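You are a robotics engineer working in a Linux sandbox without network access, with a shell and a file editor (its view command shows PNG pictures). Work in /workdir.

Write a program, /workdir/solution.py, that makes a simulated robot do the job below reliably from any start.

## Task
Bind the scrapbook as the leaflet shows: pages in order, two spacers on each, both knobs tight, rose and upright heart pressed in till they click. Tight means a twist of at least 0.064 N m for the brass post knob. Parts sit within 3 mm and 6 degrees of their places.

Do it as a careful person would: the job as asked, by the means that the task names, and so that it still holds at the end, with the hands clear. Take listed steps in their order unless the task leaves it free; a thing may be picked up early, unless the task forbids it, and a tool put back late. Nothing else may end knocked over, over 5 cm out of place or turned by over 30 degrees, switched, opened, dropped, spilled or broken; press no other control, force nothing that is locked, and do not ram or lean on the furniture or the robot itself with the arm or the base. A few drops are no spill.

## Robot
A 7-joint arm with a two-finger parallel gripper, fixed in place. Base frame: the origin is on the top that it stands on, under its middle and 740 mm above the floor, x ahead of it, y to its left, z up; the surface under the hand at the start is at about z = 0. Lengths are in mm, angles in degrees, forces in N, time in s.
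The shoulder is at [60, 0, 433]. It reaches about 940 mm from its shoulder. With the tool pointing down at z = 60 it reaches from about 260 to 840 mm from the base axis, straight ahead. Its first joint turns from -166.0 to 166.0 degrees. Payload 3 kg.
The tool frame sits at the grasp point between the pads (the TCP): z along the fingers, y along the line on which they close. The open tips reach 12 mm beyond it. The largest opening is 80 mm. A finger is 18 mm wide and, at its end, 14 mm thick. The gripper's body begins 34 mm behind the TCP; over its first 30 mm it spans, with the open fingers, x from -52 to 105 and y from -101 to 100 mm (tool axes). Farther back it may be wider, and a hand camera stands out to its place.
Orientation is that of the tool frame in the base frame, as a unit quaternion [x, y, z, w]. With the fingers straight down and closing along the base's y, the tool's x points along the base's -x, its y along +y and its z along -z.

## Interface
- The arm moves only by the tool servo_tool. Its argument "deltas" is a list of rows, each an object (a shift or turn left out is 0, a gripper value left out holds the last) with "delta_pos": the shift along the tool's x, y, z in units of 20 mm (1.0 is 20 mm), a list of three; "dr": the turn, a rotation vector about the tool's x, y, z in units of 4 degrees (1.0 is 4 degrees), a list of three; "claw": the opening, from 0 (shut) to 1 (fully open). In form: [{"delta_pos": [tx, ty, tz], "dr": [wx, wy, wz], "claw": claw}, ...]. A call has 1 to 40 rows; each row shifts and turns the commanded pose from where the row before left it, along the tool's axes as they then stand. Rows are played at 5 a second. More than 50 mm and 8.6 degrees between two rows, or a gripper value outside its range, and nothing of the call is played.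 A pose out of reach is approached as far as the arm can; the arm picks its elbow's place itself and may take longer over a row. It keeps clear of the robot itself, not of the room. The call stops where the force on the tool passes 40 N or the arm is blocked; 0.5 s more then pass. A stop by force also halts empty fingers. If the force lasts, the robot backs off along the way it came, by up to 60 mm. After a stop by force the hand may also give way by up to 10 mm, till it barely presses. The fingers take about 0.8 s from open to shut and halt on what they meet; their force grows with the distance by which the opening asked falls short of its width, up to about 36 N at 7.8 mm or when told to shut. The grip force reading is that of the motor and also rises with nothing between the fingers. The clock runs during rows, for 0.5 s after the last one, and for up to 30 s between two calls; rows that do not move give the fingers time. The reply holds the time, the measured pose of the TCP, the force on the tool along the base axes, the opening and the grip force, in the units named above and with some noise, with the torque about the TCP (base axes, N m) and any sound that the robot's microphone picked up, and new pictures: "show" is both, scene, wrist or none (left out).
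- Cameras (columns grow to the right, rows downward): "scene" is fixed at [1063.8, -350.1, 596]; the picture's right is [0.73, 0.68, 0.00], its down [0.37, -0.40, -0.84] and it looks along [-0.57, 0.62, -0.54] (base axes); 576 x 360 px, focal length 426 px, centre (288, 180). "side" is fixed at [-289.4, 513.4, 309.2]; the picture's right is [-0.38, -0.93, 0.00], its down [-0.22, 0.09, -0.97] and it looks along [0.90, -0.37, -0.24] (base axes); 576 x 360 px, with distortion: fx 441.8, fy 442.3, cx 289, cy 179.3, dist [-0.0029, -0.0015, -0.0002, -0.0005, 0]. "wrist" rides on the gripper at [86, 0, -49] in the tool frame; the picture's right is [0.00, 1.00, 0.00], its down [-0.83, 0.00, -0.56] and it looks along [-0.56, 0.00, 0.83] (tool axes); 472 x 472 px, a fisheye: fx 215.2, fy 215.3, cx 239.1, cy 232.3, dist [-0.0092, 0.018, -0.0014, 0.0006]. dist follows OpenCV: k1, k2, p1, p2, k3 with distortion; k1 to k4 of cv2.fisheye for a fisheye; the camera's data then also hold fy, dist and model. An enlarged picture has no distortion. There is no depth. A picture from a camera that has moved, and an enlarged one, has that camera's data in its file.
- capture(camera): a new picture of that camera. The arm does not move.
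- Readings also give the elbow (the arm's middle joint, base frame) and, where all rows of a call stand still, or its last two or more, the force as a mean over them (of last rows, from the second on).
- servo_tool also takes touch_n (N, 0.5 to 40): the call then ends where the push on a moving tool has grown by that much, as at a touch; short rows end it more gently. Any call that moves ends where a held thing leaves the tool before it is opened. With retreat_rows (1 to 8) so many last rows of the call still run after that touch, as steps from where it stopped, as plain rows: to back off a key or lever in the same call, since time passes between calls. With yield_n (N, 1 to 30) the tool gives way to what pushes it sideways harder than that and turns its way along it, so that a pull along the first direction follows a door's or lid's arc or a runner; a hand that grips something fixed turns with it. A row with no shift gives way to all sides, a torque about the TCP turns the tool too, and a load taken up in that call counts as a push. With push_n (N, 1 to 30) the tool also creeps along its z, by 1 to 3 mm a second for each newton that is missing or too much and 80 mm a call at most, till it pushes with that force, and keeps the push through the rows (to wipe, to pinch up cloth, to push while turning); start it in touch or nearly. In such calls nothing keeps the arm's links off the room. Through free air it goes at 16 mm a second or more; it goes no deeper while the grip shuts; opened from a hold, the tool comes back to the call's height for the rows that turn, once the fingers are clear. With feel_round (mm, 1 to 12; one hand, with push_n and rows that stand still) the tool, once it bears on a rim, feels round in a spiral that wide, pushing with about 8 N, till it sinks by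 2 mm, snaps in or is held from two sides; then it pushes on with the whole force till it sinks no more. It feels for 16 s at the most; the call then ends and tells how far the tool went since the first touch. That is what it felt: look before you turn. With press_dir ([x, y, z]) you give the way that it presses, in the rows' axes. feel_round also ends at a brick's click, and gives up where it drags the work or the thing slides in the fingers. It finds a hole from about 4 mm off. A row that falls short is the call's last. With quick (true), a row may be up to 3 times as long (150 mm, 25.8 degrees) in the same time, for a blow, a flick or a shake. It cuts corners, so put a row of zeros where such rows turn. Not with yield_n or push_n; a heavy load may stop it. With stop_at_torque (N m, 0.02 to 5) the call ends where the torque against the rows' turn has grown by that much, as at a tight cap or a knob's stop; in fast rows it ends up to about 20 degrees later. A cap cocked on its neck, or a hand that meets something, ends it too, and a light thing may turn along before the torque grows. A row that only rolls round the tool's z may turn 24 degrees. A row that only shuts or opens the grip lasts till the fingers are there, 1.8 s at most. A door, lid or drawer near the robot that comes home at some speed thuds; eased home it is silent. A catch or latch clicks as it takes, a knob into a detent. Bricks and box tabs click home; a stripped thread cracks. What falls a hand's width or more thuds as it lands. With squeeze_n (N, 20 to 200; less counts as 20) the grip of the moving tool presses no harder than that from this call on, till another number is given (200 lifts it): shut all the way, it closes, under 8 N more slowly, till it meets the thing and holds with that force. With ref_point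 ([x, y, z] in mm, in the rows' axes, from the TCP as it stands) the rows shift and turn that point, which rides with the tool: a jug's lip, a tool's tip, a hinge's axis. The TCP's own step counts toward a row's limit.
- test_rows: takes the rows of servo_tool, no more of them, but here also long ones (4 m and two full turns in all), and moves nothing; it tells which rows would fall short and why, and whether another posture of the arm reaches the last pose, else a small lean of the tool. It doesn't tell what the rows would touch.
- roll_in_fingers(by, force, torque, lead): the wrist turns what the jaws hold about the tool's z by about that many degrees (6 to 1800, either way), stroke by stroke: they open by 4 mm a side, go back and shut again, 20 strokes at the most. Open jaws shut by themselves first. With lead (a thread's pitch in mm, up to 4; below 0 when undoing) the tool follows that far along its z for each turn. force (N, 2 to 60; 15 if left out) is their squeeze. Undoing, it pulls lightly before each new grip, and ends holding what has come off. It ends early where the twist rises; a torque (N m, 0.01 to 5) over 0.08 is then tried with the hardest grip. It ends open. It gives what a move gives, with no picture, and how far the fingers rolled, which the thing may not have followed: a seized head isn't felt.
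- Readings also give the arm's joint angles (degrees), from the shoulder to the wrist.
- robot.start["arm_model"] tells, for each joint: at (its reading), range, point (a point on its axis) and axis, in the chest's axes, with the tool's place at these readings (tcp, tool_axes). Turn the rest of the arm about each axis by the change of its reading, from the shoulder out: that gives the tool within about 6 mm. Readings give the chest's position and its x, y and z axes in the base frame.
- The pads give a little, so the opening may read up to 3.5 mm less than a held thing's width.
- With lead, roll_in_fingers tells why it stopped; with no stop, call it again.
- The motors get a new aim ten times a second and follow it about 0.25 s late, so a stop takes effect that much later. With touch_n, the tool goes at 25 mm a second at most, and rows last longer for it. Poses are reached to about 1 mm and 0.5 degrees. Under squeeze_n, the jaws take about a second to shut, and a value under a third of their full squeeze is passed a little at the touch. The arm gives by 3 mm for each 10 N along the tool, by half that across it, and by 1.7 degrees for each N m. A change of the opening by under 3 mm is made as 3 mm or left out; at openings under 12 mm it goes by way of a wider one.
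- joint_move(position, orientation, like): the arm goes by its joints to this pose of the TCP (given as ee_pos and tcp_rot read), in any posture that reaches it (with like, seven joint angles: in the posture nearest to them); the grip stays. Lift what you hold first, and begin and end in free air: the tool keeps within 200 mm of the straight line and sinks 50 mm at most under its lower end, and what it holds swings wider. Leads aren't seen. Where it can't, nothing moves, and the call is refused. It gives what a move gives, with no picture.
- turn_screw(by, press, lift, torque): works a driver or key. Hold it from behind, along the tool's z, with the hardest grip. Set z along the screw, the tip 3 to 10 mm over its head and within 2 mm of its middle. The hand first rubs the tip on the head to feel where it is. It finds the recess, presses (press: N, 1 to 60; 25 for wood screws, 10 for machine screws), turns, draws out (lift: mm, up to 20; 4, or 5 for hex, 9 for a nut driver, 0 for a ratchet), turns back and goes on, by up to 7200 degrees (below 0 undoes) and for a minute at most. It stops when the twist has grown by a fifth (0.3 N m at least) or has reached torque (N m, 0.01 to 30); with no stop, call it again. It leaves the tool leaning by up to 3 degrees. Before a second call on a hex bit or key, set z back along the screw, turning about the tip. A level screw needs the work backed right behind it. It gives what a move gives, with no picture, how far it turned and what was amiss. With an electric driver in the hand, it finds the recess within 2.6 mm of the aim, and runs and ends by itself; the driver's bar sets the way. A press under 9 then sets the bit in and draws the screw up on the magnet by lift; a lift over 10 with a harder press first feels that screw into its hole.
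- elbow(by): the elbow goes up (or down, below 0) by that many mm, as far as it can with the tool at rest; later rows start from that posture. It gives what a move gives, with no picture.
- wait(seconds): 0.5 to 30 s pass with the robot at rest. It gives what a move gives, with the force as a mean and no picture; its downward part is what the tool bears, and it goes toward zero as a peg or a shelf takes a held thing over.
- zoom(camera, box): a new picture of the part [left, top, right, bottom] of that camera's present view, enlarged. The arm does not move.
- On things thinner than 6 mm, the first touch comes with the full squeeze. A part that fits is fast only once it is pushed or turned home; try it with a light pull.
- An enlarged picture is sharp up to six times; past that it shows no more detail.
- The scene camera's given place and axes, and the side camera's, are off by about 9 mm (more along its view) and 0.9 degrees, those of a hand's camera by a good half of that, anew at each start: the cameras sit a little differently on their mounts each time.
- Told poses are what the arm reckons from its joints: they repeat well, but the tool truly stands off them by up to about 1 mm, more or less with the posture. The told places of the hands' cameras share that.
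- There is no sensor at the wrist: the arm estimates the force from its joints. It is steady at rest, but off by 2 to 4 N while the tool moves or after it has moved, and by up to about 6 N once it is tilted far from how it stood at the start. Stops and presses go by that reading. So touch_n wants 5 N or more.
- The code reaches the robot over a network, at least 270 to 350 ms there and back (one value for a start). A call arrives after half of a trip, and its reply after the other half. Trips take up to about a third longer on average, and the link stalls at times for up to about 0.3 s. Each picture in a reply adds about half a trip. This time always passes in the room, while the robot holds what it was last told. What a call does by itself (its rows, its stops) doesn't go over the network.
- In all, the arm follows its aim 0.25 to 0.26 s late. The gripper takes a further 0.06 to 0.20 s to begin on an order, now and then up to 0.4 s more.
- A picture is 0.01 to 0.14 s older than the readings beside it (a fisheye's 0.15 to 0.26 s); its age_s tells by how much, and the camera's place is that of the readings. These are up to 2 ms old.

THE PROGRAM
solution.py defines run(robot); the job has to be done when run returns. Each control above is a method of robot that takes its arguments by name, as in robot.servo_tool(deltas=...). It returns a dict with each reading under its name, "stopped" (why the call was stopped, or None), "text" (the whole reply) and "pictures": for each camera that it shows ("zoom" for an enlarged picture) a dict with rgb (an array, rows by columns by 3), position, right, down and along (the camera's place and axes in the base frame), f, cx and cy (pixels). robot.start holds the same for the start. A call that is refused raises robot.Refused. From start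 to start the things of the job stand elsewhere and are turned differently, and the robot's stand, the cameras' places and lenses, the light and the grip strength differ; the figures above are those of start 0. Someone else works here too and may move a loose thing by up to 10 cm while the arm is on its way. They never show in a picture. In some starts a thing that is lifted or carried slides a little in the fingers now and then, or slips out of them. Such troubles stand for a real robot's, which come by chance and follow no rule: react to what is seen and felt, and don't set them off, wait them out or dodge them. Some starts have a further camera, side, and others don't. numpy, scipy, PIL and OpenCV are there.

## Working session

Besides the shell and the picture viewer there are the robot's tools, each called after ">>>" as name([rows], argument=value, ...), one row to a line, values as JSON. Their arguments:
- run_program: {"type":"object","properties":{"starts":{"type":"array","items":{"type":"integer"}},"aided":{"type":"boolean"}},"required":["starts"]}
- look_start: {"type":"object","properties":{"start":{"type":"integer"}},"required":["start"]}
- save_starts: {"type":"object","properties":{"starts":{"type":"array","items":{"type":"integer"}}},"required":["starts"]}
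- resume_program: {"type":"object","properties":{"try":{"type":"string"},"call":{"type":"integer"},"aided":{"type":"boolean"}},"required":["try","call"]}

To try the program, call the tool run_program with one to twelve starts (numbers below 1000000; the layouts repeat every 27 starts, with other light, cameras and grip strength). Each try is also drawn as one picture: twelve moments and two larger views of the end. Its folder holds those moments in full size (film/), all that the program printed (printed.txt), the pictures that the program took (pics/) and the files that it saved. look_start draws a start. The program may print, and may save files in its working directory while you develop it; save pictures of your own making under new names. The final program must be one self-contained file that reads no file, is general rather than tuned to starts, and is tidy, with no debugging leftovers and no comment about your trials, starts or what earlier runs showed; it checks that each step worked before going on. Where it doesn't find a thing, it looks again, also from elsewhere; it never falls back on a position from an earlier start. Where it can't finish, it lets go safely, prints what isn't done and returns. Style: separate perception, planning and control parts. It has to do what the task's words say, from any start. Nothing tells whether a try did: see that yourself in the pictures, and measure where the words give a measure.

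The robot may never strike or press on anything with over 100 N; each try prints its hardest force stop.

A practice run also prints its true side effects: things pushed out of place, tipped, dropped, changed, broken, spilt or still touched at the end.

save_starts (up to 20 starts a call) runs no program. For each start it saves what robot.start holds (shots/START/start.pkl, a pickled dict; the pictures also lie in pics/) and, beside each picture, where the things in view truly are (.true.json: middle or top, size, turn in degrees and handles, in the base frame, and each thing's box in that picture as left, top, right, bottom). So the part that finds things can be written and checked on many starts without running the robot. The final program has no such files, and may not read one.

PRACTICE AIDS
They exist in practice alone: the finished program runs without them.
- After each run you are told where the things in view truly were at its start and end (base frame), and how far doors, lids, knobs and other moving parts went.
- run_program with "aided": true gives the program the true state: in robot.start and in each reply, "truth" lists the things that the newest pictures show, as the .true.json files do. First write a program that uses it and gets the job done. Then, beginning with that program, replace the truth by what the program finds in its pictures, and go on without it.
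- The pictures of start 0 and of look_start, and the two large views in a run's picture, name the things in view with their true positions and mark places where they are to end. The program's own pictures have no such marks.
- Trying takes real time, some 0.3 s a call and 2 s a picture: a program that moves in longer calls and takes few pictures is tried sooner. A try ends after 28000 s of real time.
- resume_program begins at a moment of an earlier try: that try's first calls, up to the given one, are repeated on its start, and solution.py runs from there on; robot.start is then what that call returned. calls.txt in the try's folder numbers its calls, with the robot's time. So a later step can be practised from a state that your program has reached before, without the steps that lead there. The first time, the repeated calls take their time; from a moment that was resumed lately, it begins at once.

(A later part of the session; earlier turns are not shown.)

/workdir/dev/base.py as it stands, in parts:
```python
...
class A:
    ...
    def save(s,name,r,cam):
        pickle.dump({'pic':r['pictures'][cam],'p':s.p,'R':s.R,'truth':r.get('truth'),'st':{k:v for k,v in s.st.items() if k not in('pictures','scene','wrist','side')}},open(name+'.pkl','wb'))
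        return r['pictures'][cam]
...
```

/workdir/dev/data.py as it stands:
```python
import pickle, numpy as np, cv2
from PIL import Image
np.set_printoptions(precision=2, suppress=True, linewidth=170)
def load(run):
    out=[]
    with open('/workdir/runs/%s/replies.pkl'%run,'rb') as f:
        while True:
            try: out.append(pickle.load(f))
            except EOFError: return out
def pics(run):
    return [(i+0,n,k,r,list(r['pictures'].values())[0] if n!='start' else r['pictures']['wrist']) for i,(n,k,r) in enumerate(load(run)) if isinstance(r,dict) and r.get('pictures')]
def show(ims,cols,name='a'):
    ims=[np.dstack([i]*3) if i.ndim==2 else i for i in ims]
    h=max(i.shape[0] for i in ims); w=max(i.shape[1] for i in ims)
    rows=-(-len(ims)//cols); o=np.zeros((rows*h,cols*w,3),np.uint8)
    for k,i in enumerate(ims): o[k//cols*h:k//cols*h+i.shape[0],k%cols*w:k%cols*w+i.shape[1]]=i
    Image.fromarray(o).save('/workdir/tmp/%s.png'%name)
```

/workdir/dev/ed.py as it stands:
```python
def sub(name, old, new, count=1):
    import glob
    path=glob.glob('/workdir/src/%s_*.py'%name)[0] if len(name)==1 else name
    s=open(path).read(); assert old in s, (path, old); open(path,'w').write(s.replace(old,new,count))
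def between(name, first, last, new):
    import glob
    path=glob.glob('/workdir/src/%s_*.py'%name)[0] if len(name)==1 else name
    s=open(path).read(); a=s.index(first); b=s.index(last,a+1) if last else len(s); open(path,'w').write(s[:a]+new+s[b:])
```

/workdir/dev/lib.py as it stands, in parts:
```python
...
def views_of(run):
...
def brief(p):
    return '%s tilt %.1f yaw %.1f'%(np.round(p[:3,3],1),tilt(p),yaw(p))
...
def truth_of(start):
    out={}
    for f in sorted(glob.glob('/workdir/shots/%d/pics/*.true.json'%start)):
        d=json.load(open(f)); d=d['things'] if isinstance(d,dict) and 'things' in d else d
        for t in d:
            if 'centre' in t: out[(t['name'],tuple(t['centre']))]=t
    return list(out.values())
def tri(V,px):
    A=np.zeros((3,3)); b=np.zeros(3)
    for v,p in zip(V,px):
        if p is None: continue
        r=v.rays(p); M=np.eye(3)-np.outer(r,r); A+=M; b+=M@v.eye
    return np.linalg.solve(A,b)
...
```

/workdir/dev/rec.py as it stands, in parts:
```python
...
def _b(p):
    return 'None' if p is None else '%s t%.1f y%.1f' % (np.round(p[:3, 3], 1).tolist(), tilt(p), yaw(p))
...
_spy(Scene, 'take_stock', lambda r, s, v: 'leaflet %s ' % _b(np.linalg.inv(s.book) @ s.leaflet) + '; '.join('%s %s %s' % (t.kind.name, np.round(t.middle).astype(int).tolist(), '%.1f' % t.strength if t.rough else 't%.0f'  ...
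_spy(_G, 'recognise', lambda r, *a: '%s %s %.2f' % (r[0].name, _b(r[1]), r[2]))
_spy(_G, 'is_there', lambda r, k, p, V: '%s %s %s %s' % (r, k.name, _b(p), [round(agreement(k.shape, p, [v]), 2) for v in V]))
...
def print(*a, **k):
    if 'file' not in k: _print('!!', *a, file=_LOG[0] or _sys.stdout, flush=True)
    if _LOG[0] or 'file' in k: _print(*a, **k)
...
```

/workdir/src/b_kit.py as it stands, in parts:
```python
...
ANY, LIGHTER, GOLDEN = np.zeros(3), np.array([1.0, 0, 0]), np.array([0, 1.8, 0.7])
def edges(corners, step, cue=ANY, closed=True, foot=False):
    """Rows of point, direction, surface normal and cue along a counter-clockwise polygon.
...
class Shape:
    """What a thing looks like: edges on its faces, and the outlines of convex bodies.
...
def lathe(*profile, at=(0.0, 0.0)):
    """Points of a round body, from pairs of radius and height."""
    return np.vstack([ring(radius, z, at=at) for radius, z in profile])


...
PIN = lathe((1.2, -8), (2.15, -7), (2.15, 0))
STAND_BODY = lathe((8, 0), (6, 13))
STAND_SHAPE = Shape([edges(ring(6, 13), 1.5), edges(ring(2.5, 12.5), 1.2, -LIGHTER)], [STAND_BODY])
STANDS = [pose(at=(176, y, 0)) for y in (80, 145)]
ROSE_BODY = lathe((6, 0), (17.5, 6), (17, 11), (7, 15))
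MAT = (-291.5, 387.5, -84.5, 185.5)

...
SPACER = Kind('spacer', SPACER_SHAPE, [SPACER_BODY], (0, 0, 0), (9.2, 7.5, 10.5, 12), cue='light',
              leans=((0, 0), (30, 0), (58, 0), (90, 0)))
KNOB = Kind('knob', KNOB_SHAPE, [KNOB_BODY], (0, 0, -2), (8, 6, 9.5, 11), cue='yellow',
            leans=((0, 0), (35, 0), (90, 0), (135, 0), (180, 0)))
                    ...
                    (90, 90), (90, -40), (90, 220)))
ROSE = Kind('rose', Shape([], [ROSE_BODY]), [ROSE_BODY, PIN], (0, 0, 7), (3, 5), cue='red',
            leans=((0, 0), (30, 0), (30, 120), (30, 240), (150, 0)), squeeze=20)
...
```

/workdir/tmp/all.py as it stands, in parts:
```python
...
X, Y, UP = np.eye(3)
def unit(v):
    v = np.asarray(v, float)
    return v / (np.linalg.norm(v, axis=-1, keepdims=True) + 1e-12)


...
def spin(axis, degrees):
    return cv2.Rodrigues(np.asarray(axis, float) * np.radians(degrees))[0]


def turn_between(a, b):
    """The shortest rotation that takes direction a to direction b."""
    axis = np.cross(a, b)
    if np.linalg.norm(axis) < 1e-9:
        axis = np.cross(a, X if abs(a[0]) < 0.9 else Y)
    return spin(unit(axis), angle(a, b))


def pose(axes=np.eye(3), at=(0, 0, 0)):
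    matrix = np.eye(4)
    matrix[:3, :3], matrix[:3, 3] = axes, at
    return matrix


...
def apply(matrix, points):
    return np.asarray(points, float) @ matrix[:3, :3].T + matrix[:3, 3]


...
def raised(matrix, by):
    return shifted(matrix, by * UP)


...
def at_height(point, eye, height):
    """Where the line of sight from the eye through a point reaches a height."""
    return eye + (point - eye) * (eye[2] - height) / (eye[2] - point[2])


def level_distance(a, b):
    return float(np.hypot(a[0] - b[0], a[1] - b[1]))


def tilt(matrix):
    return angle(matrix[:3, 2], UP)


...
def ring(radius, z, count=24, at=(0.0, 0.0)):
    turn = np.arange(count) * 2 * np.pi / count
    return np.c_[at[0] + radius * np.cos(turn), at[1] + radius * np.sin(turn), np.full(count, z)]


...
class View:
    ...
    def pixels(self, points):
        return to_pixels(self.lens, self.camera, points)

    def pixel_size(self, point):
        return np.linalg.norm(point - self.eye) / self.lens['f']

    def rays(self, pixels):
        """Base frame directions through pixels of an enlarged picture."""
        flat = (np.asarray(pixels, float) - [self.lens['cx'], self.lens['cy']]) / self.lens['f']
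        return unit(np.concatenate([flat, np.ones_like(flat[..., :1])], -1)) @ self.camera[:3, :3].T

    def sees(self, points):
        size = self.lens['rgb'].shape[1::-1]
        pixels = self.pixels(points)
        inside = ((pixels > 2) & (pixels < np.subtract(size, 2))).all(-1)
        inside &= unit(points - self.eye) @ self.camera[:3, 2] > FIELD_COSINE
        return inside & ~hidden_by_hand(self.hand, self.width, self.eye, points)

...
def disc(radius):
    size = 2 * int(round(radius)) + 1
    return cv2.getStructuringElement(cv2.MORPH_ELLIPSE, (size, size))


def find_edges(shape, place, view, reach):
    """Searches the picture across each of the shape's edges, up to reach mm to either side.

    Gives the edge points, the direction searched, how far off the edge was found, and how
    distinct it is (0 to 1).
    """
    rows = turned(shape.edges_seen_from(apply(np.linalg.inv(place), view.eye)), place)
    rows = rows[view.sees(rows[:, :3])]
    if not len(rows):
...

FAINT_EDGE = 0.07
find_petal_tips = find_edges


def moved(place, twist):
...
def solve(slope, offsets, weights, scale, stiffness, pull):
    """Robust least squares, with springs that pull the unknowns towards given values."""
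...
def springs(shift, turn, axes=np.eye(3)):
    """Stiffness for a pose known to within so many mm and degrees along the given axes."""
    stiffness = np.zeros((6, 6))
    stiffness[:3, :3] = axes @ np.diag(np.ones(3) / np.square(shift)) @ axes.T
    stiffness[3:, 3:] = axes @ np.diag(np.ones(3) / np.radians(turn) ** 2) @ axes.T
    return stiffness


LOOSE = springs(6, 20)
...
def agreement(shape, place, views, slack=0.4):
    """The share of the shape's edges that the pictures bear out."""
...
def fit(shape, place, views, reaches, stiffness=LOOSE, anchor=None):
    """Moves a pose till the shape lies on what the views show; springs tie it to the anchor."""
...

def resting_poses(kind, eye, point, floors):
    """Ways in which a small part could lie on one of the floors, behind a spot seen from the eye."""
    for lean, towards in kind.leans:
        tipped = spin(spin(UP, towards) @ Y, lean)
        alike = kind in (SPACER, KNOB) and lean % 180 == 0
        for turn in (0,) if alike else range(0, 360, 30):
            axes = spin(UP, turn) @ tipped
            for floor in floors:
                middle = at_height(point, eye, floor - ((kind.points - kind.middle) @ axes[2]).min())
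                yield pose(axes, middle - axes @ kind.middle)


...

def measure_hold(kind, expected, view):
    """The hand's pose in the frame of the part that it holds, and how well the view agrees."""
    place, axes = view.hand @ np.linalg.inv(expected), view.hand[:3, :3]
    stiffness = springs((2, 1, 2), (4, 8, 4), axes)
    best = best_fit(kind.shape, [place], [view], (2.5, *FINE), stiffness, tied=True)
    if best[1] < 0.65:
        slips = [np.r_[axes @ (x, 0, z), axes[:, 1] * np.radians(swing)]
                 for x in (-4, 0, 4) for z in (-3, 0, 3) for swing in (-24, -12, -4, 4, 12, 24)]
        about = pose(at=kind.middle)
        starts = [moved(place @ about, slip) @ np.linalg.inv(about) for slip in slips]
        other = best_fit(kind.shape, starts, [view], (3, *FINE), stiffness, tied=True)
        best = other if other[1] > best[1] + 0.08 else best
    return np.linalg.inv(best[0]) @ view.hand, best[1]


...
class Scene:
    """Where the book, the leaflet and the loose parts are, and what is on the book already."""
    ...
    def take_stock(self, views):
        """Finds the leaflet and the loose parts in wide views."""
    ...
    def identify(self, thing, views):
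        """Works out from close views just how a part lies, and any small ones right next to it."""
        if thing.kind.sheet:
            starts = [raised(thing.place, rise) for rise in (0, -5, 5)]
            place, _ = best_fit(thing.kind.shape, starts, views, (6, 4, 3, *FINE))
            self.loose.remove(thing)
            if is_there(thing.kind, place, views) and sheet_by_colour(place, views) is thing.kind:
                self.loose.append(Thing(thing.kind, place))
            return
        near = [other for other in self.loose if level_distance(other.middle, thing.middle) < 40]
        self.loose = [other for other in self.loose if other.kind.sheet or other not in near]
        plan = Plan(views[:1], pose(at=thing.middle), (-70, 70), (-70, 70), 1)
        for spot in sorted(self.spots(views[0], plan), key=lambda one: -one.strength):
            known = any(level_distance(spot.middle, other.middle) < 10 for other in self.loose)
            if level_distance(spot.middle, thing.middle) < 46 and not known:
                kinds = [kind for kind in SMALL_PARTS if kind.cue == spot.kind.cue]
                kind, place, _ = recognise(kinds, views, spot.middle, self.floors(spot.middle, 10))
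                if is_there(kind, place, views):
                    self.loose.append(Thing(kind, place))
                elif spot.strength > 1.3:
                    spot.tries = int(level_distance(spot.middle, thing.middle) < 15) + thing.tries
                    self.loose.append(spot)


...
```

```bash
cd /workdir; cat dev/lib.py dev/x2.py; ls runs dev tmp | head -120
```

```text
import sys,glob,os
sys.path.insert(0,'/workdir/dev')
from data import *
_src=''.join(open(f).read() for f in sorted(glob.glob('/workdir/src/*.py')))
open('/workdir/tmp/all.py','w').write(_src)
exec(compile(_src,'/workdir/tmp/all.py','exec'))
def rgb(t):
    l,g,r=np.moveaxis(t,-1,0); R=l+(g+2*r)/3
    return np.clip(np.exp(np.stack([R,R-r,R-r-g],-1))-14,0,255).astype(np.uint8)
def views_of(run):
    L=load(run); m=Mount(L[0][2]['pictures']['wrist']); out=[]; w=80
    for i,(n,k,r) in enumerate(L):
        if not isinstance(r,dict): continue
        w=r.get('width',w)
        if n!='start' and r.get('pictures'):
            v=View(list(r['pictures'].values())[0],m,w); v.n=i; v.reply=r; out.append(v)
    return m,out,L

def old(name,m):
    d=pickle.load(open('/workdir/runs/%s.pkl'%name,'rb')); v=View(d['pic'],m,d['st'].get('width',80)); v.truth=d.get('truth'); return v
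def mount4():
    m=Mount(pickle.load(open('/workdir/shots/4/start.pkl','rb'))['pictures']['wrist'])
    m.error=pose(Rotation.from_rotvec([0.5,0.19,-0.03],degrees=True).as_matrix(),[-0.5,-1.75,8.3]); return m
def draw(view,shape,place,scale=1,im=None,colour=(0,255,255),text=None):
    im=cv2.resize(view.lens['rgb'],None,fx=scale,fy=scale,interpolation=cv2.INTER_CUBIC) if im is None else im
    P=apply(place,shape.edges_seen_from(apply(np.linalg.inv(place),view.eye))[:,:3]); P=P[view.sees(P)]
    for u,v in view.pixels(P)*scale:
        cv2.circle(im,(int(u*16-8),int(v*16-8)),12,colour,-1,cv2.LINE_AA,4)
    if text: cv2.putText(im,text,(3,14),0,.45,(255,255,0))
    return im
def brief(p):
    return '%s tilt %.1f yaw %.1f'%(np.round(p[:3,3],1),tilt(p),yaw(p))
def family_report(fam,P,V,reach=1.0):
  for n,rows in fam.items():
    sh=rows if isinstance(rows,Shape) else Shape([rows])
    Ps=P if isinstance(P,list) else [P]*len(V)
    fs=[find_edges(sh,p,v,reach) for p,v in zip(Ps,V)]
    f=np.vstack(fs); ac=np.vstack([a[:,3:6]@p[:3,:3] for a,p in zip(fs,Ps)])
    out=[]
    for name,sel in (('+x',ac[:,0]>0),('-x',ac[:,0]<0),('+y',ac[:,1]>0),('-y',ac[:,1]<0)):
        out.append(sel*ac[:,0 if 'x' in name else 1])
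    A=np.c_[np.array(out).T,ac[:,2]]
    st=solve(A,f[:,6],f[:,7],0.2,np.eye(5)*1,np.zeros(5)); r=f[:,6]-A@st
    print('%8s'%n,'d(+x,-x,+y,-y,z)',st,'res',np.median(abs(r)).round(2),'distinct',f[:,7].mean().round(2))
import json
def truth_of(start):
    out={}
    for f in sorted(glob.glob('/workdir/shots/%d/pics/*.true.json'%start)):
        d=json.load(open(f)); d=d['things'] if isinstance(d,dict) and 'things' in d else d
        for t in d:
            if 'centre' in t: out[(t['name'],tuple(t['centre']))]=t
    return list(out.values())
def tri(V,px):
    A=np.zeros((3,3)); b=np.zeros(3)
    for v,p in zip(V,px):
        if p is None: continue
        r=v.rays(p); M=np.eye(3)-np.outer(r,r); A+=M; b+=M@v.eye
    return np.linalg.solve(A,b)
def flat(v,frame,xr,yr,res=20,grid=2,gain=True):
    xs,ys=np.meshgrid(np.arange(*xr,1/res),np.arange(yr[1],yr[0],-1/res))
    im=rgb(v.tones_at(apply(frame,np.dstack([xs,ys,0*xs]))))
    if gain: im=np.clip((im/255.)**0.7*300,0,255).astype(np.uint8)
    for x in np.arange(np.ceil(xr[0]/grid)*grid,xr[1],grid):
        cv2.putText(im,'%g'%x,(int((x-xr[0])*res),10),0,.35,(0,255,255))
        for y in np.arange(np.ceil(yr[0]/grid)*grid,yr[1],grid):
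            cv2.circle(im,(int((x-xr[0])*res),int((yr[1]-y)*res)),1,(0,255,255),-1); cv2.putText(im,'%g'%y,(0,int((yr[1]-y)*res)),0,.35,(0,255,255))
    return im
def run(robot):
    robot=Recorder(robot)
    w=Binder(robot); w.find_board(); w.survey()
    S=w.scene; _pickle.dump((S.book,w.arm.mount.error),open('book.pkl','wb'))
    rose=[t for t in S.loose if t.kind is ROSE][0]
    if abs(robot.start['ee_pos'][0]-444)<2:
        p=apply(S.book,(176,80,21)); around=bearing(p-SHOULDER)
        for tw in range(90,371,40):
            for slant,pitch,d in ((8,0,150),(44,-15,150)):
                w.look(p,30,slant,d,around+tw,pitch,opening=80)
        return
    seats={st.kind:S.book@st.seat for st in leaflet_steps()[::-1]}
    done=[]
    for t in sorted(S.loose,key=lambda t:bearing(t.middle-S.book[:3,3])):
        near=[o for o in S.loose if level_distance(o.middle,t.middle)<15]
        if not near or (t.rough and not near[0].rough): continue
        say('=====',t.kind.name,np.round(t.middle),t.strength)
        try:
            found,views=w.examine(near[0],seats[t.kind])
            for f in found:
                if not f.rough: w.choose_pick(w.room_without(f),f,seats[f.kind])
        except Trouble as e: say('TROUBLE',e)
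dev:
ba.py
base.py
build.sh
data.py
e1.py
e2.py
e3.py
e4.py
e5.py
e6.py
ed.py
geo.py
lib.py
m1.py
m2.py
m3.py
m4.py
m5.py
m6.py
m7.py
m8.py
rec.py
s1.py
t1.py
t2.py
t3.py
x1.py
x2.py

runs:
002_start1
003_start4
004_start4
005_start4
006_start4
007_start4
008_start4
009_start4
010_start1
010_start10
010_start11
010_start13
010_start19
010_start7
011_start0
011_start13
011_start2
011_start3
011_start5
011_start6
011_start7
011_start9
012_start0
012_start2
012_start5
013_start1
013_start2
013_start3
013_start9

tmp:
F.npy
a.png
all.py
b.png
books.pkl
m_scene.png
m_side.png
m_wrist.png
mont.py
ps.txt
show.py
spots.png
truth.txt
```

```bash
cd /workdir; cat dev/data.py | head -40; cat > tmp/r1.py <<'E'
from lib import *
m,V,L=views_of('013_start1'); book,m.error=pickle.load(open('/workdir/runs/013_start1/book.pkl','rb'))
V=V[-16:]
print(brief(book),[v.lens['rgb'].shape for v in V[:2]], V[0].pixel_size(apply(book,(176,80,21))))
show([cv2.resize(v.lens['rgb'],(340,340),interpolation=cv2.INTER_AREA) for v in V],4)
E
cd dev; python ../tmp/r1.py 2>&1 || PYTHONPATH=/workdir/dev python ../tmp/r1.py
```

```text
import pickle, numpy as np, cv2
from PIL import Image
np.set_printoptions(precision=2, suppress=True, linewidth=170)
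def load(run):
    out=[]
    with open('/workdir/runs/%s/replies.pkl'%run,'rb') as f:
        while True:
            try: out.append(pickle.load(f))
            except EOFError: return out
def pics(run):
    return [(i+0,n,k,r,list(r['pictures'].values())[0] if n!='start' else r['pictures']['wrist']) for i,(n,k,r) in enumerate(load(run)) if isinstance(r,dict) and r.get('pictures')]
def show(ims,cols,name='a'):
    ims=[np.dstack([i]*3) if i.ndim==2 else i for i in ims]
    h=max(i.shape[0] for i in ims); w=max(i.shape[1] for i in ims)
    rows=-(-len(ims)//cols); o=np.zeros((rows*h,cols*w,3),np.uint8)
    for k,i in enumerate(ims): o[k//cols*h:k//cols*h+i.shape[0],k%cols*w:k%cols*w+i.shape[1]]=i
    Image.fromarray(o).save('/workdir/tmp/%s.png'%name)
Traceback (most recent call last):
  File "/workdir/dev/../tmp/r1.py", line 1, in <module>
    from lib import *
ModuleNotFoundError: No module named 'lib'Traceback (most recent call last):
  File "/workdir/dev/../tmp/r1.py", line 1, in <module>
    from lib import *
  File "/workdir/dev/lib.py", line 3, in <module>
    from data import *
  File "/workdir/dev/data.py", line 1, in <module>
    import pickle, numpy as np, cv2
ModuleNotFoundError: No module named 'cv2'
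```

```bash
cd /workdir; echo $PYTHONPATH; which python; cp tmp/r1.py dev/r1.py; python dev/r1.py
```

```text
/bin/python
[471.3 145.4  10.9] tilt 0.0 yaw -0.0 [(472, 472, 3), (472, 472, 3)] 0.16986137486127784
```

View /workdir/tmp/a.png

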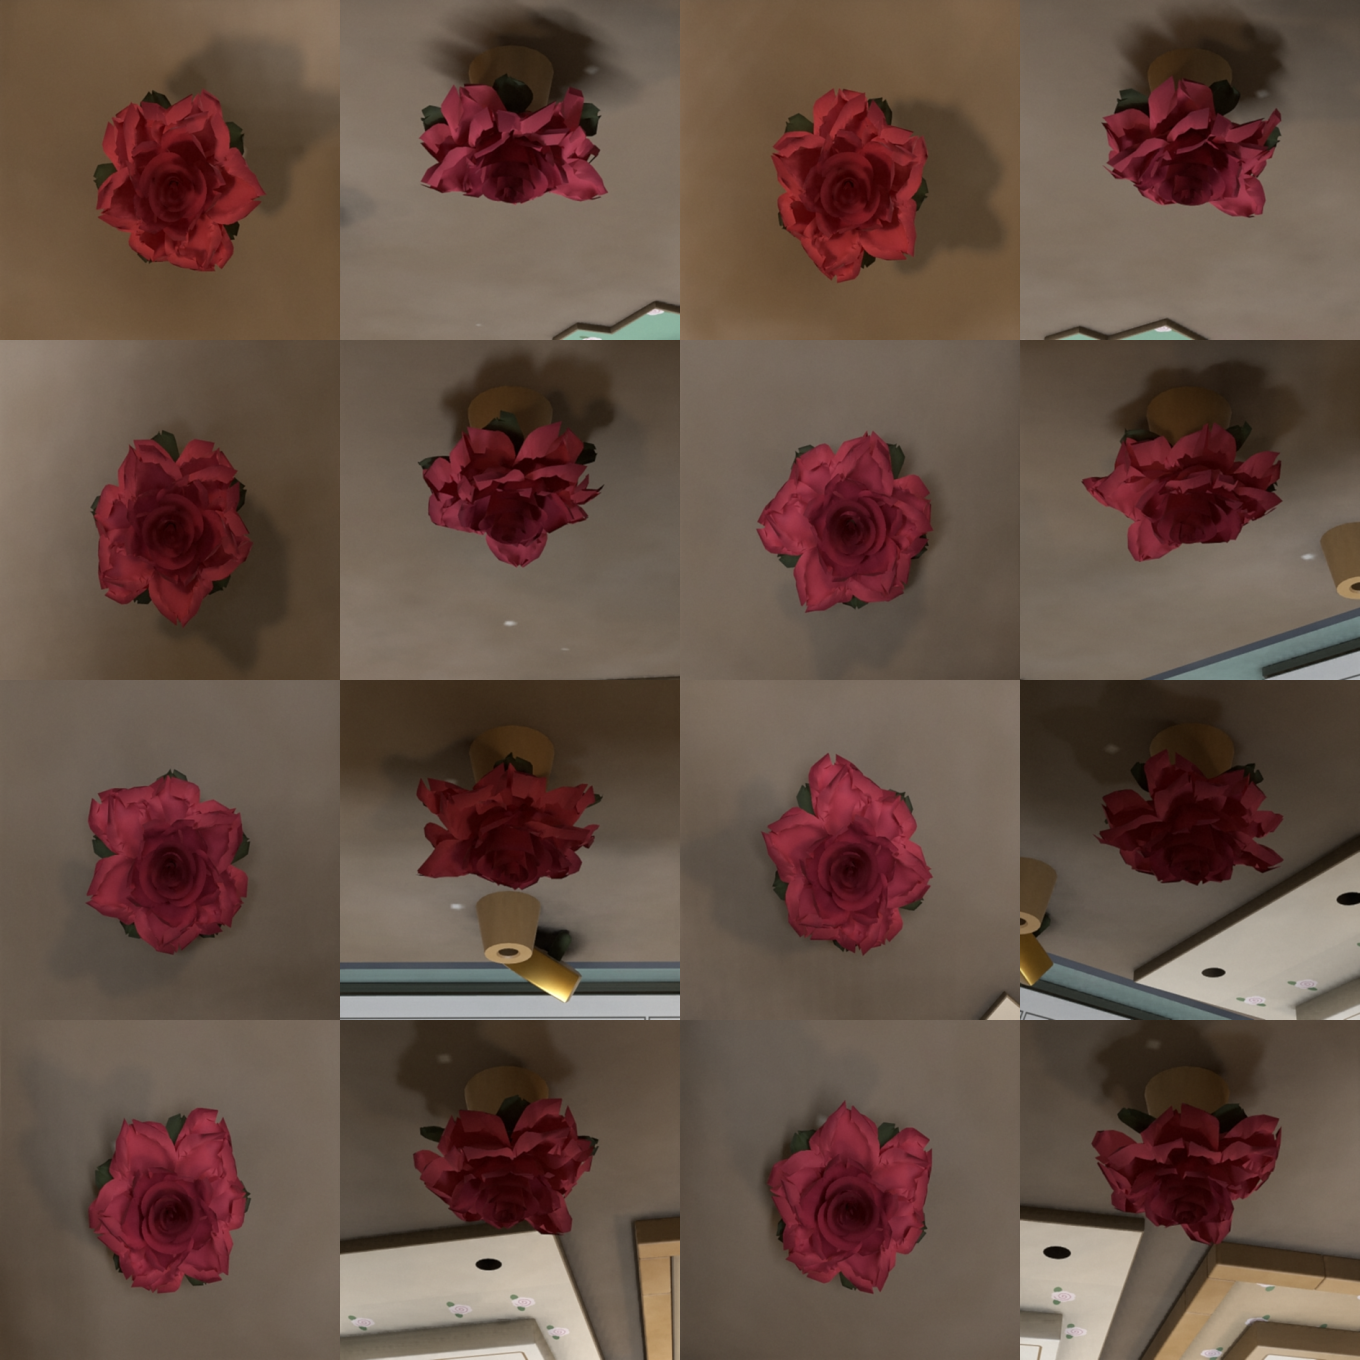

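```bash
cd /workdir; cat > dev/r1.py <<'E'
from lib import *
m,V,L=views_of('013_start1'); book,m.error=pickle.load(open('/workdir/runs/013_start1/book.pkl','rb'))
V=V[-16:]
print([t for t in truth_of(1) if 'rose' in t['name'] or 'stand' in t['name']])
ims=[]
for v in V:
    red=cv2.GaussianBlur(v.blurred[0][...,2],(0,0),1.0)
    pk,bg=np.percentile(red,97),np.median(red)
    print('%.2f %.2f'%(pk,bg),end=' | ')
    ims.append(cv2.resize(np.uint8(np.clip(red/1.5,0,1)*255),(300,300)))
show(ims[:8],4)
E
python dev/r1.py
```

```text
[{'name': 'red paper rose', 'centre': [649.0, 225.0, 28.0], 'size': [35.0, 36.0, 23.0], 'yaw': 0.0, 'tilt': 0, 'foot_top_z': [17.0, 40.0], 'box': [215, 244, 231, 259]}]
1.30 0.22 | 1.14 0.11 | 1.31 0.22 | 1.15 0.11 | 1.17 0.18 | 1.19 0.12 | 1.07 0.12 | 1.17 0.13 | 1.07 0.12 | 1.17 0.15 | 1.07 0.12 | 1.14 0.15 | 1.07 0.12 | 1.21 0.14 | 1.07 0.12 | 1.17 0.13 | 
```

View /workdir/tmp/a.png

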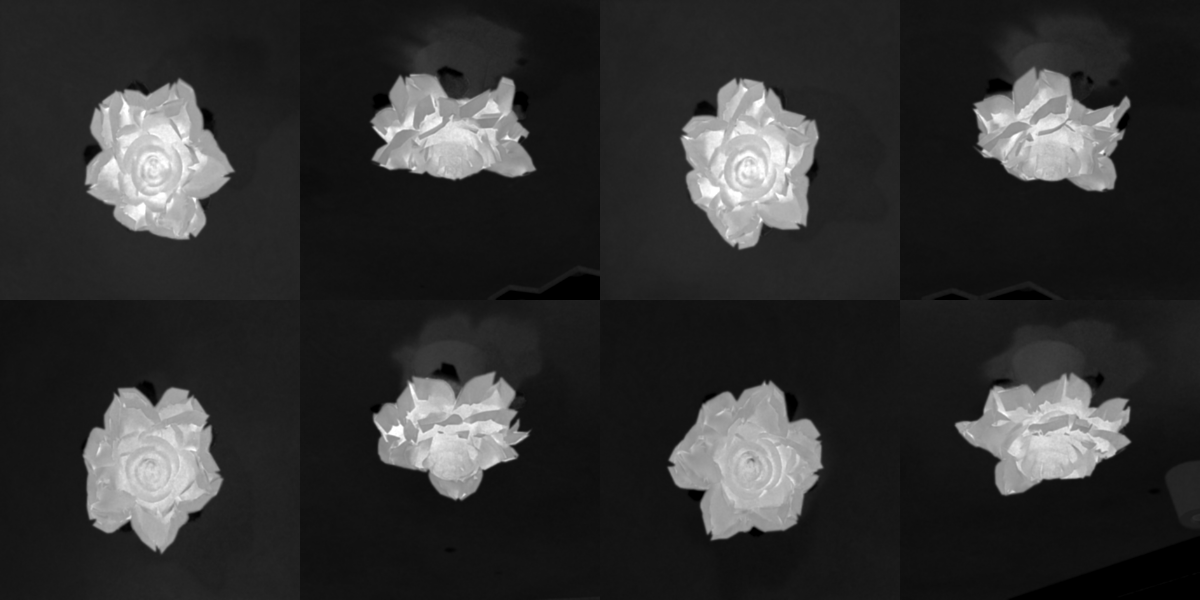

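```bash
cd /workdir; cat > dev/r2.py <<'E'
from lib import *
m,V,L=views_of('013_start1'); book,m.error=pickle.load(open('/workdir/runs/013_start1/book.pkl','rb'))
V=V[-16:]
st=book@STANDS[0]
sh=Shape([],[STAND_BODY])
p=fit(sh,st,V[1::2],(1.5,1,1,.6,.6),springs((3,3,0.1),0.01),st); print('stand',brief(np.linalg.inv(book)@p))
p2=fit(STAND_SHAPE,book@STANDS[1],V,(1.5,1,1,.6,.6),springs((3,3,0.1),0.01),book@STANDS[1]); print('stand2',brief(np.linalg.inv(book)@p2))
F=raised(st,14); Fi=np.linalg.inv(F)
planes=[]; masks=[]
g=np.mgrid[-21:21:0.3,-21:21:0.3,-1:19:0.3].reshape(3,-1).T; keep=np.ones(len(g),bool)
for v in V:
    red=cv2.GaussianBlur(v.blurred[0][...,2],(0,0),1.0)
    pk,bg=np.percentile(red,97),np.median(red)
    mask=np.uint8(red>(pk+bg)/2)
    c=max(cv2.findContours(mask,cv2.RETR_EXTERNAL,cv2.CHAIN_APPROX_NONE)[0],key=len)[:,0]+0.5
    eye=apply(Fi,v.eye); R=v.rays(c)@F[:3,:3]
    ax=turn_between(UP,unit(eye-[0,0,8])); loc=R@ax; fl=loc[:,:2]/-loc[:,2:]
    for a in np.radians(np.arange(0,360,5)):
        d=np.array([np.cos(a),np.sin(a)]); s=(fl@d).max()
        n=unit(ax@np.r_[d,s]); planes.append(np.r_[n,-n@eye])
    full=cv2.dilate(np.uint8(mask|(red<bg-0.04)),disc(1))
    px=v.pixels(apply(F,g[keep])).astype(int).clip(0,471); keep[np.flatnonzero(keep)[full[px[:,1],px[:,0]]==0]]=False
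planes=np.array(planes); G=g[keep]; G=G[(G@planes[:,:3].T+planes[:,3]).max(1)<0.15] if len(G)<60000 else G
H=G[ConvexHull(G).vertices]; H=H[(H@planes[:,:3].T+planes[:,3]).max(1)<0.4]; print(len(G),len(H),H.min(0),H.max(0))
def res(P): return (P@planes[:,:3].T+planes[:,3]).max(0)
def refine(P,n=25):
    P=P.copy()
    for _ in range(n):
        D=P@planes[:,:3].T+planes[:,3]; k=D.argmax(0)
        for i in range(len(P)):
            N=planes[k==i,:3]; r=D[i,k==i]
            P[i]-=np.linalg.solve(N.T@N+np.eye(3)*0.5,N.T@r)
    return P
S=H@planes[:,:3].T+planes[:,3]; sel=[]; cur=np.full(len(planes),-30.)
for i in range(40):
    j=(np.maximum(S,cur).clip(max=0)**2).sum(1).argmin(); sel.append(j); cur=np.maximum(cur,S[j])
P=refine(H[sel])
while len(P)>22:
    e=[np.mean(res(np.delete(P,i,0))**2) for i in range(len(P))]; P=refine(np.delete(P,np.argmin(e),0),6)
    if len(P)%4==0: print(len(P),np.std(res(P)).round(3),abs(res(P)).max().round(2))
    if len(P)==28: best=P
P=best[np.argsort(np.arctan2(best[:,1],best[:,0]))]; print(np.c_[P,np.hypot(P[:,0],P[:,1])].round(1).tolist()); np.save('/workdir/tmp/rose.npy',P)
ims=[]
for v in V[:8]:
    im=v.lens['rgb'].copy()
    for u,w in v.pixels(apply(F,P)): cv2.circle(im,(int(u),int(w)),2,(0,255,255),-1)
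    ims.append(im[80:400,76:396])
show(ims,4)
E
python dev/r2.py
```

```text
stand [175.8  79.7  -0.2] tilt 0.0 yaw 0.0
stand2 [175.9 144.7  -0. ] tilt 0.0 yaw 0.0
262313 117 [-16.5 -15.9  -1. ] [17.4 17.7 15.5]
36 0.209 1.07
32 0.213 1.13
28 0.213 1.14
24 0.216 0.97
[[-14.1, -6.5, 10.8, 15.5], [-14.5, -9.0, 2.1, 17.1], [-13.4, -9.5, 0.7, 16.4], [-14.1, -10.0, 3.6, 17.3], [-13.2, -9.5, 11.0, 16.2], [-12.6, -11.1, 1.7, 16.7], [-8.4, -9.7, 11.8, 12.8], [-4.8, -15.0, 2.8, 15.7], [0.6, -16.3, 1.4, 16.3], [9.6, -13.0, 6.8, 16.1], [12.5, -13.2, 5.0, 18.1], [14.3, -13.2, 2.2, 19.4], [16.3, -11.7, 1.7, 20.1], [17.2, -8.1, 1.9, 19.0], [15.0, 3.6, 11.8, 15.4], [17.4, 5.1, 10.5, 18.1], [17.7, 6.2, 9.5, 18.7], [17.4, 6.1, 10.2, 18.5], [16.3, 5.7, 1.8, 17.3], [2.7, 17.8, 0.4, 18.0], [1.1, 14.9, 7.5, 15.0], [0.9, 18.2, 1.1, 18.3], [-2.2, 17.1, 3.5, 17.2], [-1.1, 6.2, 13.3, 6.3], [-12.8, 11.1, 6.8, 16.9], [-13.6, 10.8, 2.4, 17.4], [-16.7, 5.9, 0.5, 17.8], [-16.6, 1.6, 1.6, 16.7]]
```

View /workdir/tmp/a.png

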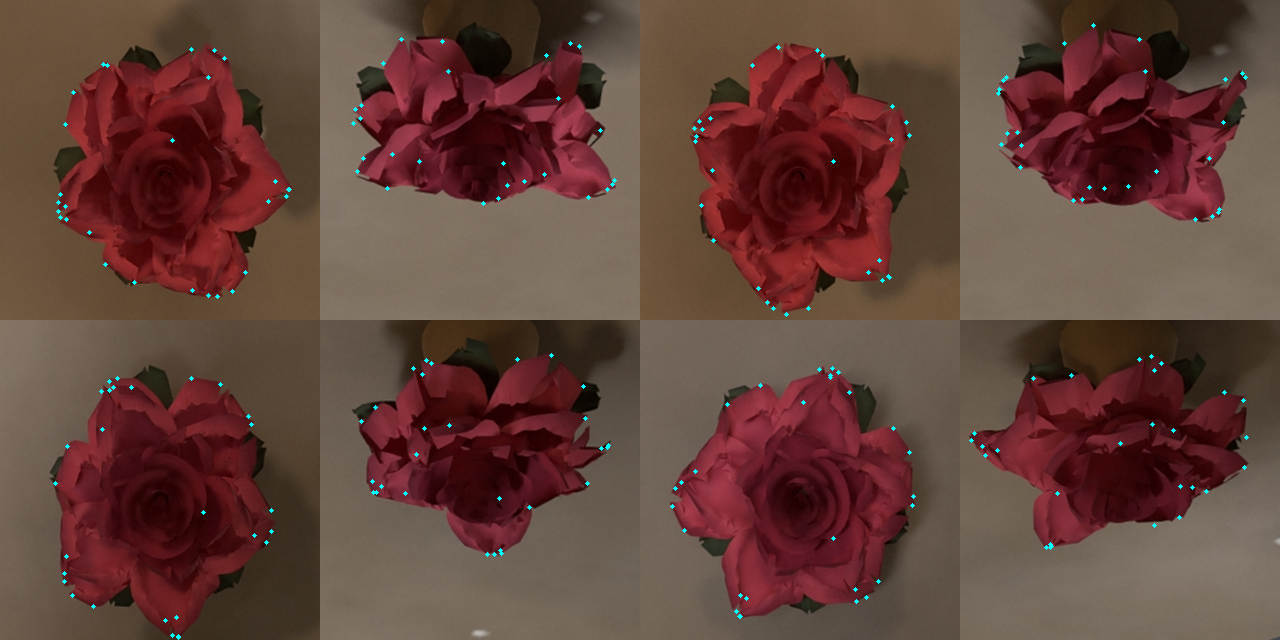

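```bash
cd /workdir; python - <<'E'
import re
s=open('dev/r2.py').read()
s=s.replace("P=refine(H[sel])","""P=refine(H[sel])
for it in range(6):
    r=res(P)
    for k in range(16):
        sl=slice(72*k,72*k+72); N=planes[sl,:3]; d=np.linalg.solve(N.T@N+np.eye(3)*2,N.T@r[sl]); planes[sl,3]-=N@d
    P=refine(P,8)
""").replace("len(P)==28","len(P)==24")
open('dev/r2.py','w').write(s)
E
python dev/r2.py
```

```text
stand [175.8  79.7  -0.2] tilt 0.0 yaw 0.0
stand2 [175.9 144.7  -0. ] tilt 0.0 yaw 0.0
262313 117 [-16.5 -15.9  -1. ] [17.4 17.7 15.5]
36 0.086 0.51
32 0.087 0.55
28 0.09 0.55
24 0.094 0.54
[[-14.2, -6.6, 10.7, 15.7], [-14.1, -9.9, 1.6, 17.2], [-13.3, -9.6, 10.9, 16.3], [-9.9, -10.1, 11.5, 14.2], [-4.7, -14.9, 3.8, 15.6], [0.3, -16.1, 2.4, 16.1], [1.6, -15.8, 1.0, 15.8], [9.5, -13.4, 6.4, 16.4], [14.0, -13.3, 2.6, 19.3], [16.3, -11.8, 1.5, 20.1], [17.2, -8.7, 1.8, 19.2], [15.5, 3.2, 11.2, 15.8], [17.4, 5.2, 10.5, 18.2], [17.0, 5.7, 2.3, 17.9], [17.4, 6.2, 10.2, 18.5], [2.4, 15.2, 7.6, 15.4], [2.7, 17.7, 0.6, 18.0], [0.5, 18.2, 1.1, 18.2], [-1.2, 17.7, 2.5, 17.7], [-1.3, 7.2, 12.9, 7.3], [-12.9, 11.0, 6.7, 17.0], [-13.4, 10.8, 1.4, 17.2], [-16.7, 6.0, 0.2, 17.7], [-16.7, 2.7, 1.1, 16.9]]
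```

```bash
cd /workdir; cat > dev/p1.py <<'E'
from ed import *
import numpy as np, textwrap
P=np.load('/workdir/tmp/rose.npy')+[0.15,0.3,0]
rows=', '.join('[%s]'%',\0'.join('%g'%round(x,1) for x in p) for p in P)
txt=textwrap.fill(rows,98,initial_indent='    ',subsequent_indent='    ').replace('\0',' ')
sub('b',"ROSE_BODY = lathe((6, 0), (17.5, 6), (17, 11), (7, 15))\n",
"ROSE_BODY = lathe((16.5, 0), (16.5, 11), (6, 15))\nPETAL_TIPS = np.array([\n"+txt+"])\n")
sub('b',"Shape([], [ROSE_BODY]), [ROSE_BODY, PIN]","Shape([], [PETAL_TIPS]), [ROSE_BODY, PIN]")
sub('b',"STAND_SHAPE = Shape([edges(ring(6, 13), 1.5), edges(ring(2.5, 12.5), 1.2, -LIGHTER)], [STAND_BODY])\n","")
sub('c','''    def sees(self, points):''','''    @functools.cached_property
    def red_outline(self):
        """Pixels on the outline of whatever is deep red."""
        red = cv2.GaussianBlur(self.blurred[0][..., 2], (0, 0), 1)
        deepest, usual = np.percentile(red, (98.5, 30))
        mask = np.uint8(red > max(0.6 * deepest + 0.4 * usual, usual + 0.35))
        outlines = cv2.findContours(mask, cv2.RETR_EXTERNAL, cv2.CHAIN_APPROX_SIMPLE)[0]
        return np.vstack([np.zeros((0, 2))] + [one[:, 0] + 0.5 for one in outlines
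                                               if cv2.contourArea(one) > 60])

    def sees(self, points):''')
sub('d','''FAINT_EDGE = 0.07
find_petal_tips = find_edges
''','''def find_petal_tips(shape, place, view, reach):
    """Like find_edges, for the rose: compares how far out its petals reach in every direction."""
    tips = apply(place, shape.bodies[0])
    middle = tips.mean(0)
    axes = turn_between(UP, unit(view.eye - middle))

    def flat(rays):
        local = rays @ axes
        return local[:, :2] / -local[:, 2:] * np.linalg.norm(view.eye - middle)

    ways = ring(1, 0, 48)
    expected = flat(tips - view.eye) @ ways[:, :2].T
    seen = flat(view.rays(view.red_outline)) @ ways[:, :2].T
    seen = seen[(seen - expected.max(0)).max(1) < 3 + 2 * reach]
    offsets = seen.max(0, initial=-99) - expected.max(0)
    outermost = tips[expected.argmax(0)]
    found = np.c_[outermost, ways @ axes.T, offsets, np.abs(offsets) < 2 * reach]
    return found[view.sees(outermost)]
''')
sub('d','''def find_edges(''','''FAINT_EDGE = 0.07


def find_edges(''')
between('e','def resting_poses','def measure_hold','''def resting_poses(kind, leans, eye, point, floors):
    """Ways in which a small part could lie on one of the floors, behind a spot seen from the eye."""
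    for lean, towards in leans:
        tipped = spin(spin(UP, towards) @ Y, lean)
        alike = kind in (SPACER, KNOB) and lean % 180 == 0
        for turn in (0,) if alike else range(0, 360, 30):
            axes = spin(UP, turn) @ tipped
            for floor in floors:
                middle = at_height(point, eye, floor - ((kind.points - kind.middle) @ axes[2]).min())
                yield pose(axes, middle - axes @ kind.middle)


FINE = (2, 1.5, 1, 1, 0.6, 0.6)
LYING_FLAT = springs((10, 10, 0.1), (0.1, 0.1, 40))


def recognise(kinds, views, point, floors):
    """Which of the kinds lies at a spot of the first view, and how.

    Lying flat is likelier than leaning, and nothing sinks into the floor.
    """
    results = []
    for kind, flat in itertools.product(kinds, (True, False)):
        leans = [lean for lean in kind.leans if lean[0] % 180 == 0 or not flat]
        stiffness = LYING_FLAT if flat else LOOSE
        places = [fit(kind.shape, start, views, (4, 3, 2), stiffness)
                  for start in resting_poses(kind, leans, views[0].eye, point, floors)]
        places.sort(key=lambda place: -agreement(kind.shape, place, views, 1.0))
        for place in places[:6]:
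            place = fit(kind.shape, place, views, FINE, stiffness)
            sunk = max(0, min(floors) - 1 - apply(place, kind.points)[:, 2].min())
            results.append((agreement(kind.shape, place, views) + 0.1 * flat - 0.1 * sunk, kind, place))
    return max(results, key=lambda result: result[0])[1:]


''')
sub('e','kind, place, _ = recognise(','kind, place = recognise(')
sub('/workdir/dev/rec.py',"'%s %s %.2f' % (r[0].name, _b(r[1]), r[2]))","'%s %s' % (r[0].name, _b(r[1])))")
E
python dev/p1.py
cat > dev/r3.py <<'E'
from lib import *
import lib,time
for st in sys.argv[1:]:
    m,V,L=views_of('013_start'+st); book,m.error=pickle.load(open('/workdir/runs/013_start%s/book.pkl'%st,'rb'))
    T=truth_of(int(st)); wide=[i for i,v in enumerate(V) if v.lens.get('model')=='fisheye'][-3:]
    S=Scene(book); S.take_stock([V[i] for i in wide]); print('==',st,[(t.kind.name,np.round(t.middle[:2]).astype(int).tolist(),t.strength and round(t.strength,1)) for t in S.loose if t.rough])
    C=V[wide[-1]+1:]
    for a,b in zip(C[::2],C[1::2]):
        p=tri([a,b],[np.array([236.,236])]*2); th=min(S.loose,key=lambda t:level_distance(t.middle,p))
        if th.kind.sheet or not th.rough: continue
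        before=list(S.loose); t0=time.time(); S.identify(th,[a,b]); 
        for t in S.loose:
            if t not in before:
                tr=min(T,key=lambda u:np.linalg.norm(u['centre']-t.middle)); P=apply(t.place,t.kind.points); c=(P.min(0)+P.max(0))/2
                print(' ',t.kind.name,'ROUGH %.1f'%t.strength if t.rough else [round(agreement(t.kind.shape,t.place,[v]),2) for v in (a,b)],c.round(1),'t%.0f'%tilt(t.place),'|',tr['name'][:12],(c-tr['centre']).round(1),tr['tilt'],'%.0fs'%(time.time()-t0))
E
python dev/r3.py 2 3 > tmp/o1 & python dev/r3.py 9 > tmp/o2; wait; cat tmp/o1 tmp/o2
```

```text
== 2 [('rose', [477, 20], 2.5), ('knob', [437, -45], 2.7), ('knob', [432, 66], 2.3), ('spacer', [637, 256], 2.0), ('spacer', [605, 225], 2.0), ('knob', [397, 119], 2.3), ('spacer', [672, 221], 1.9), ('spacer', [383, 137], 1.0), ('spacer', [404, 191], 1.7), ('spacer', [733, 213], 2.2), ('spacer', [450, 274], 1.7), ('spacer', [695, 162], 2.1), ('spacer', [749, 153], 2.6)]
  spacer [0.8, 0.7] [406.9 190.9   8.3] t59 | pearl spacer [-0.1  0.9  0.3] 59 1s
  knob [0.72, 0.66] [398.3 119.   18.7] t0 | brass post k [ 0.3  1.  -0.3] 0 4s
  spacer ROUGH 1.5 [378.3 134.7  17. ] t0 | brass post k [-19.7  16.7  -2. ] 0 4s
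  knob [0.65, 0.65] [432.6  65.7  18.6] t0 | brass post k [-0.4  0.7 -0.4] 0 2s
  heart [0.84, 0.66] [437.1 -44.5  20.1] t45 | red paper ro [-41.9 -62.5  -7.9] 0 2s
  rose [0.62, 0.52] [478.6  20.4  28.6] t0 | red paper ro [-0.4  2.4  0.6] 0 1s
  spacer [0.63, 0.78] [695.9 162.   15.1] t0 | pearl spacer [-0.1  1.   0.1] 0 1s
  spacer [0.59, 0.76] [749.6 152.2  15. ] t0 | pearl spacer [-0.4  1.2  0. ] 0 1s
  spacer [0.63, 0.75] [733.5 213.6  14.9] t0 | pearl spacer [ 0.5  0.6 -0.1] 0 1s
  spacer [0.64, 0.76] [673.5 221.4  15.2] t0 | pearl spacer [0.5 1.4 0.2] 0 1s
  spacer [0.62, 0.76] [605.6 224.3  14.9] t0 | pearl spacer [ 0.6  1.3 -0.1] 0 1s
  spacer [0.62, 0.74] [638.  256.9  15.1] t0 | pearl spacer [-0.   0.9  0.1] 0 1s
  spacer [0.65, 0.83] [451.1 273.    4. ] t0 | pearl spacer [ 0.1  1.  -0. ] 0 1s
== 3 [('knob', [698, 109], 2.4), ('spacer', [429, 164], 1.6), ('knob', [682, 29], 2.3), ('rose', [679, 177], 2.2), ('spacer', [464, 181], 1.7), ('knob', [755, 212], 2.7), ('spacer', [428, 273], 2.3), ('spacer', [436, 1], 1.3), ('spacer', [437, -29], 1.5), ('spacer', [671, -83], 1.6), ('spacer', [485, 286], 2.2), ('spacer', [275, 289], 2.4)]
  spacer [0.63, 0.65] [436.6 -27.1   4.5] t0 | pearl spacer [-0.4 -1.1  0.5] 0 1s
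  spacer [0.66, 0.76] [670.3 -81.6   4.2] t0 | pearl spacer [-0.7 -0.6  0.2] 0 1s
  knob [0.83, 0.57] [681.   29.8  19.1] t0 | brass post k [ 0.  -1.2  0.1] 0 3s
  knob [0.81, 0.58] [697.9 109.1  19.1] t0 | brass post k [-0.1 -0.9  0.1] 0 3s
  heart [0.81, 0.66] [756.5 212.5  19.5] t43 | red paper ro [79.5 32.5 -2.5] 25 3s
  rose [0.78, 0.88] [676.8 178.3  23.9] t23 | red paper ro [-0.2 -1.7  1.9] 25 1s
  spacer [0.88, 0.76] [483.  285.7   8.5] t58 | pearl spacer [-0.  -0.3  0.5] 58 1s
  spacer [0.62, 0.77] [427.  272.4  15.4] t0 | pearl spacer [ 0.  -0.6  0.4] 0 2s
  spacer ROUGH 1.6 [403.3 292.5   6.2] t0 | pearl spacer [ 12.3 -11.5  -0.8] 90 2s
  spacer [0.63, 0.84] [462.7 181.3  15.5] t0 | pearl spacer [-0.3 -0.7  0.5] 0 1s
  spacer [0.56, 0.75] [427.7 164.3  15.6] t0 | pearl spacer [-0.3 -0.7  0.6] 0 1s
  spacer [0.63, 0.74] [276.1 288.7   4.5] t0 | pearl spacer [ 0.1 -0.3  0.5] 0 1s
== 9 [('spacer', [346, 263], 1.7), ('spacer', [322, 300], 2.0), ('rose', [611, 212], 2.4), ('spacer', [375, 230], 1.7), ('spacer', [379, 176], 2.0), ('spacer', [366, 142], 1.9), ('knob', [600, 160], 2.1), ('knob', [666, 271], 2.2), ('spacer', [266, 344], 2.0), ('knob', [824, 225], 2.6), ('spacer', [485, 5], 1.3), ('spacer', [367, -8], 1.5)]
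  spacer [0.53, 0.64] [379.5 177.1  15. ] t0 | pearl spacer [ 0.5  0.1 -0. ] 0 2s
  spacer [0.63, 0.66] [365.5 142.9  15.1] t0 | pearl spacer [ 0.5 -0.1  0.1] 0 2s
  spacer [0.56, 0.61] [366.2  -6.8   4.2] t0 | pearl spacer [0.2 0.2 0.2] 0 1s
  spacer [0.59, 0.62] [483.7   5.1   4.2] t0 | pearl spacer [0.7 0.1 0.2] 0 1s
  knob [0.79, 0.59] [598.6 160.   18.9] t0 | brass post k [ 0.6  0.  -0.1] 0 3s
  knob [0.69, 0.53] [822.2 225.   10.1] t27 | brass post k [ 0.2 -0.  -0.9] 27 3s
  rose [0.84, 0.49] [609.5 212.6  24.4] t38 | red paper ro [ 0.5 -1.4  2.4] 34 1s
  knob ROUGH 2.7 [665.6 271.7  22.6] t0 | blue album p [-78.4 -16.3   6.6] 0 3s
  spacer [0.65, 0.62] [373.9 230.2  15.1] t0 | pearl spacer [0.9 0.2 0.1] 0 1s
  spacer [0.61, 0.65] [322.6 301.1  15. ] t0 | pearl spacer [0.6 0.1 0. ] 0 1s
  spacer ROUGH 1.6 [320.4 317.2  16.9] t0 | pearl spacer [-1.6 16.2  1.9] 0 1s
  spacer [0.63, 0.63] [345.7 262.9  14.8] t0 | pearl spacer [ 0.7 -0.1 -0.2] 0 1s
  spacer [0.93, 0.67] [264.4 342.4   6.8] t89 | pearl spacer [ 0.4  0.4 -0.2] 90 1s
```

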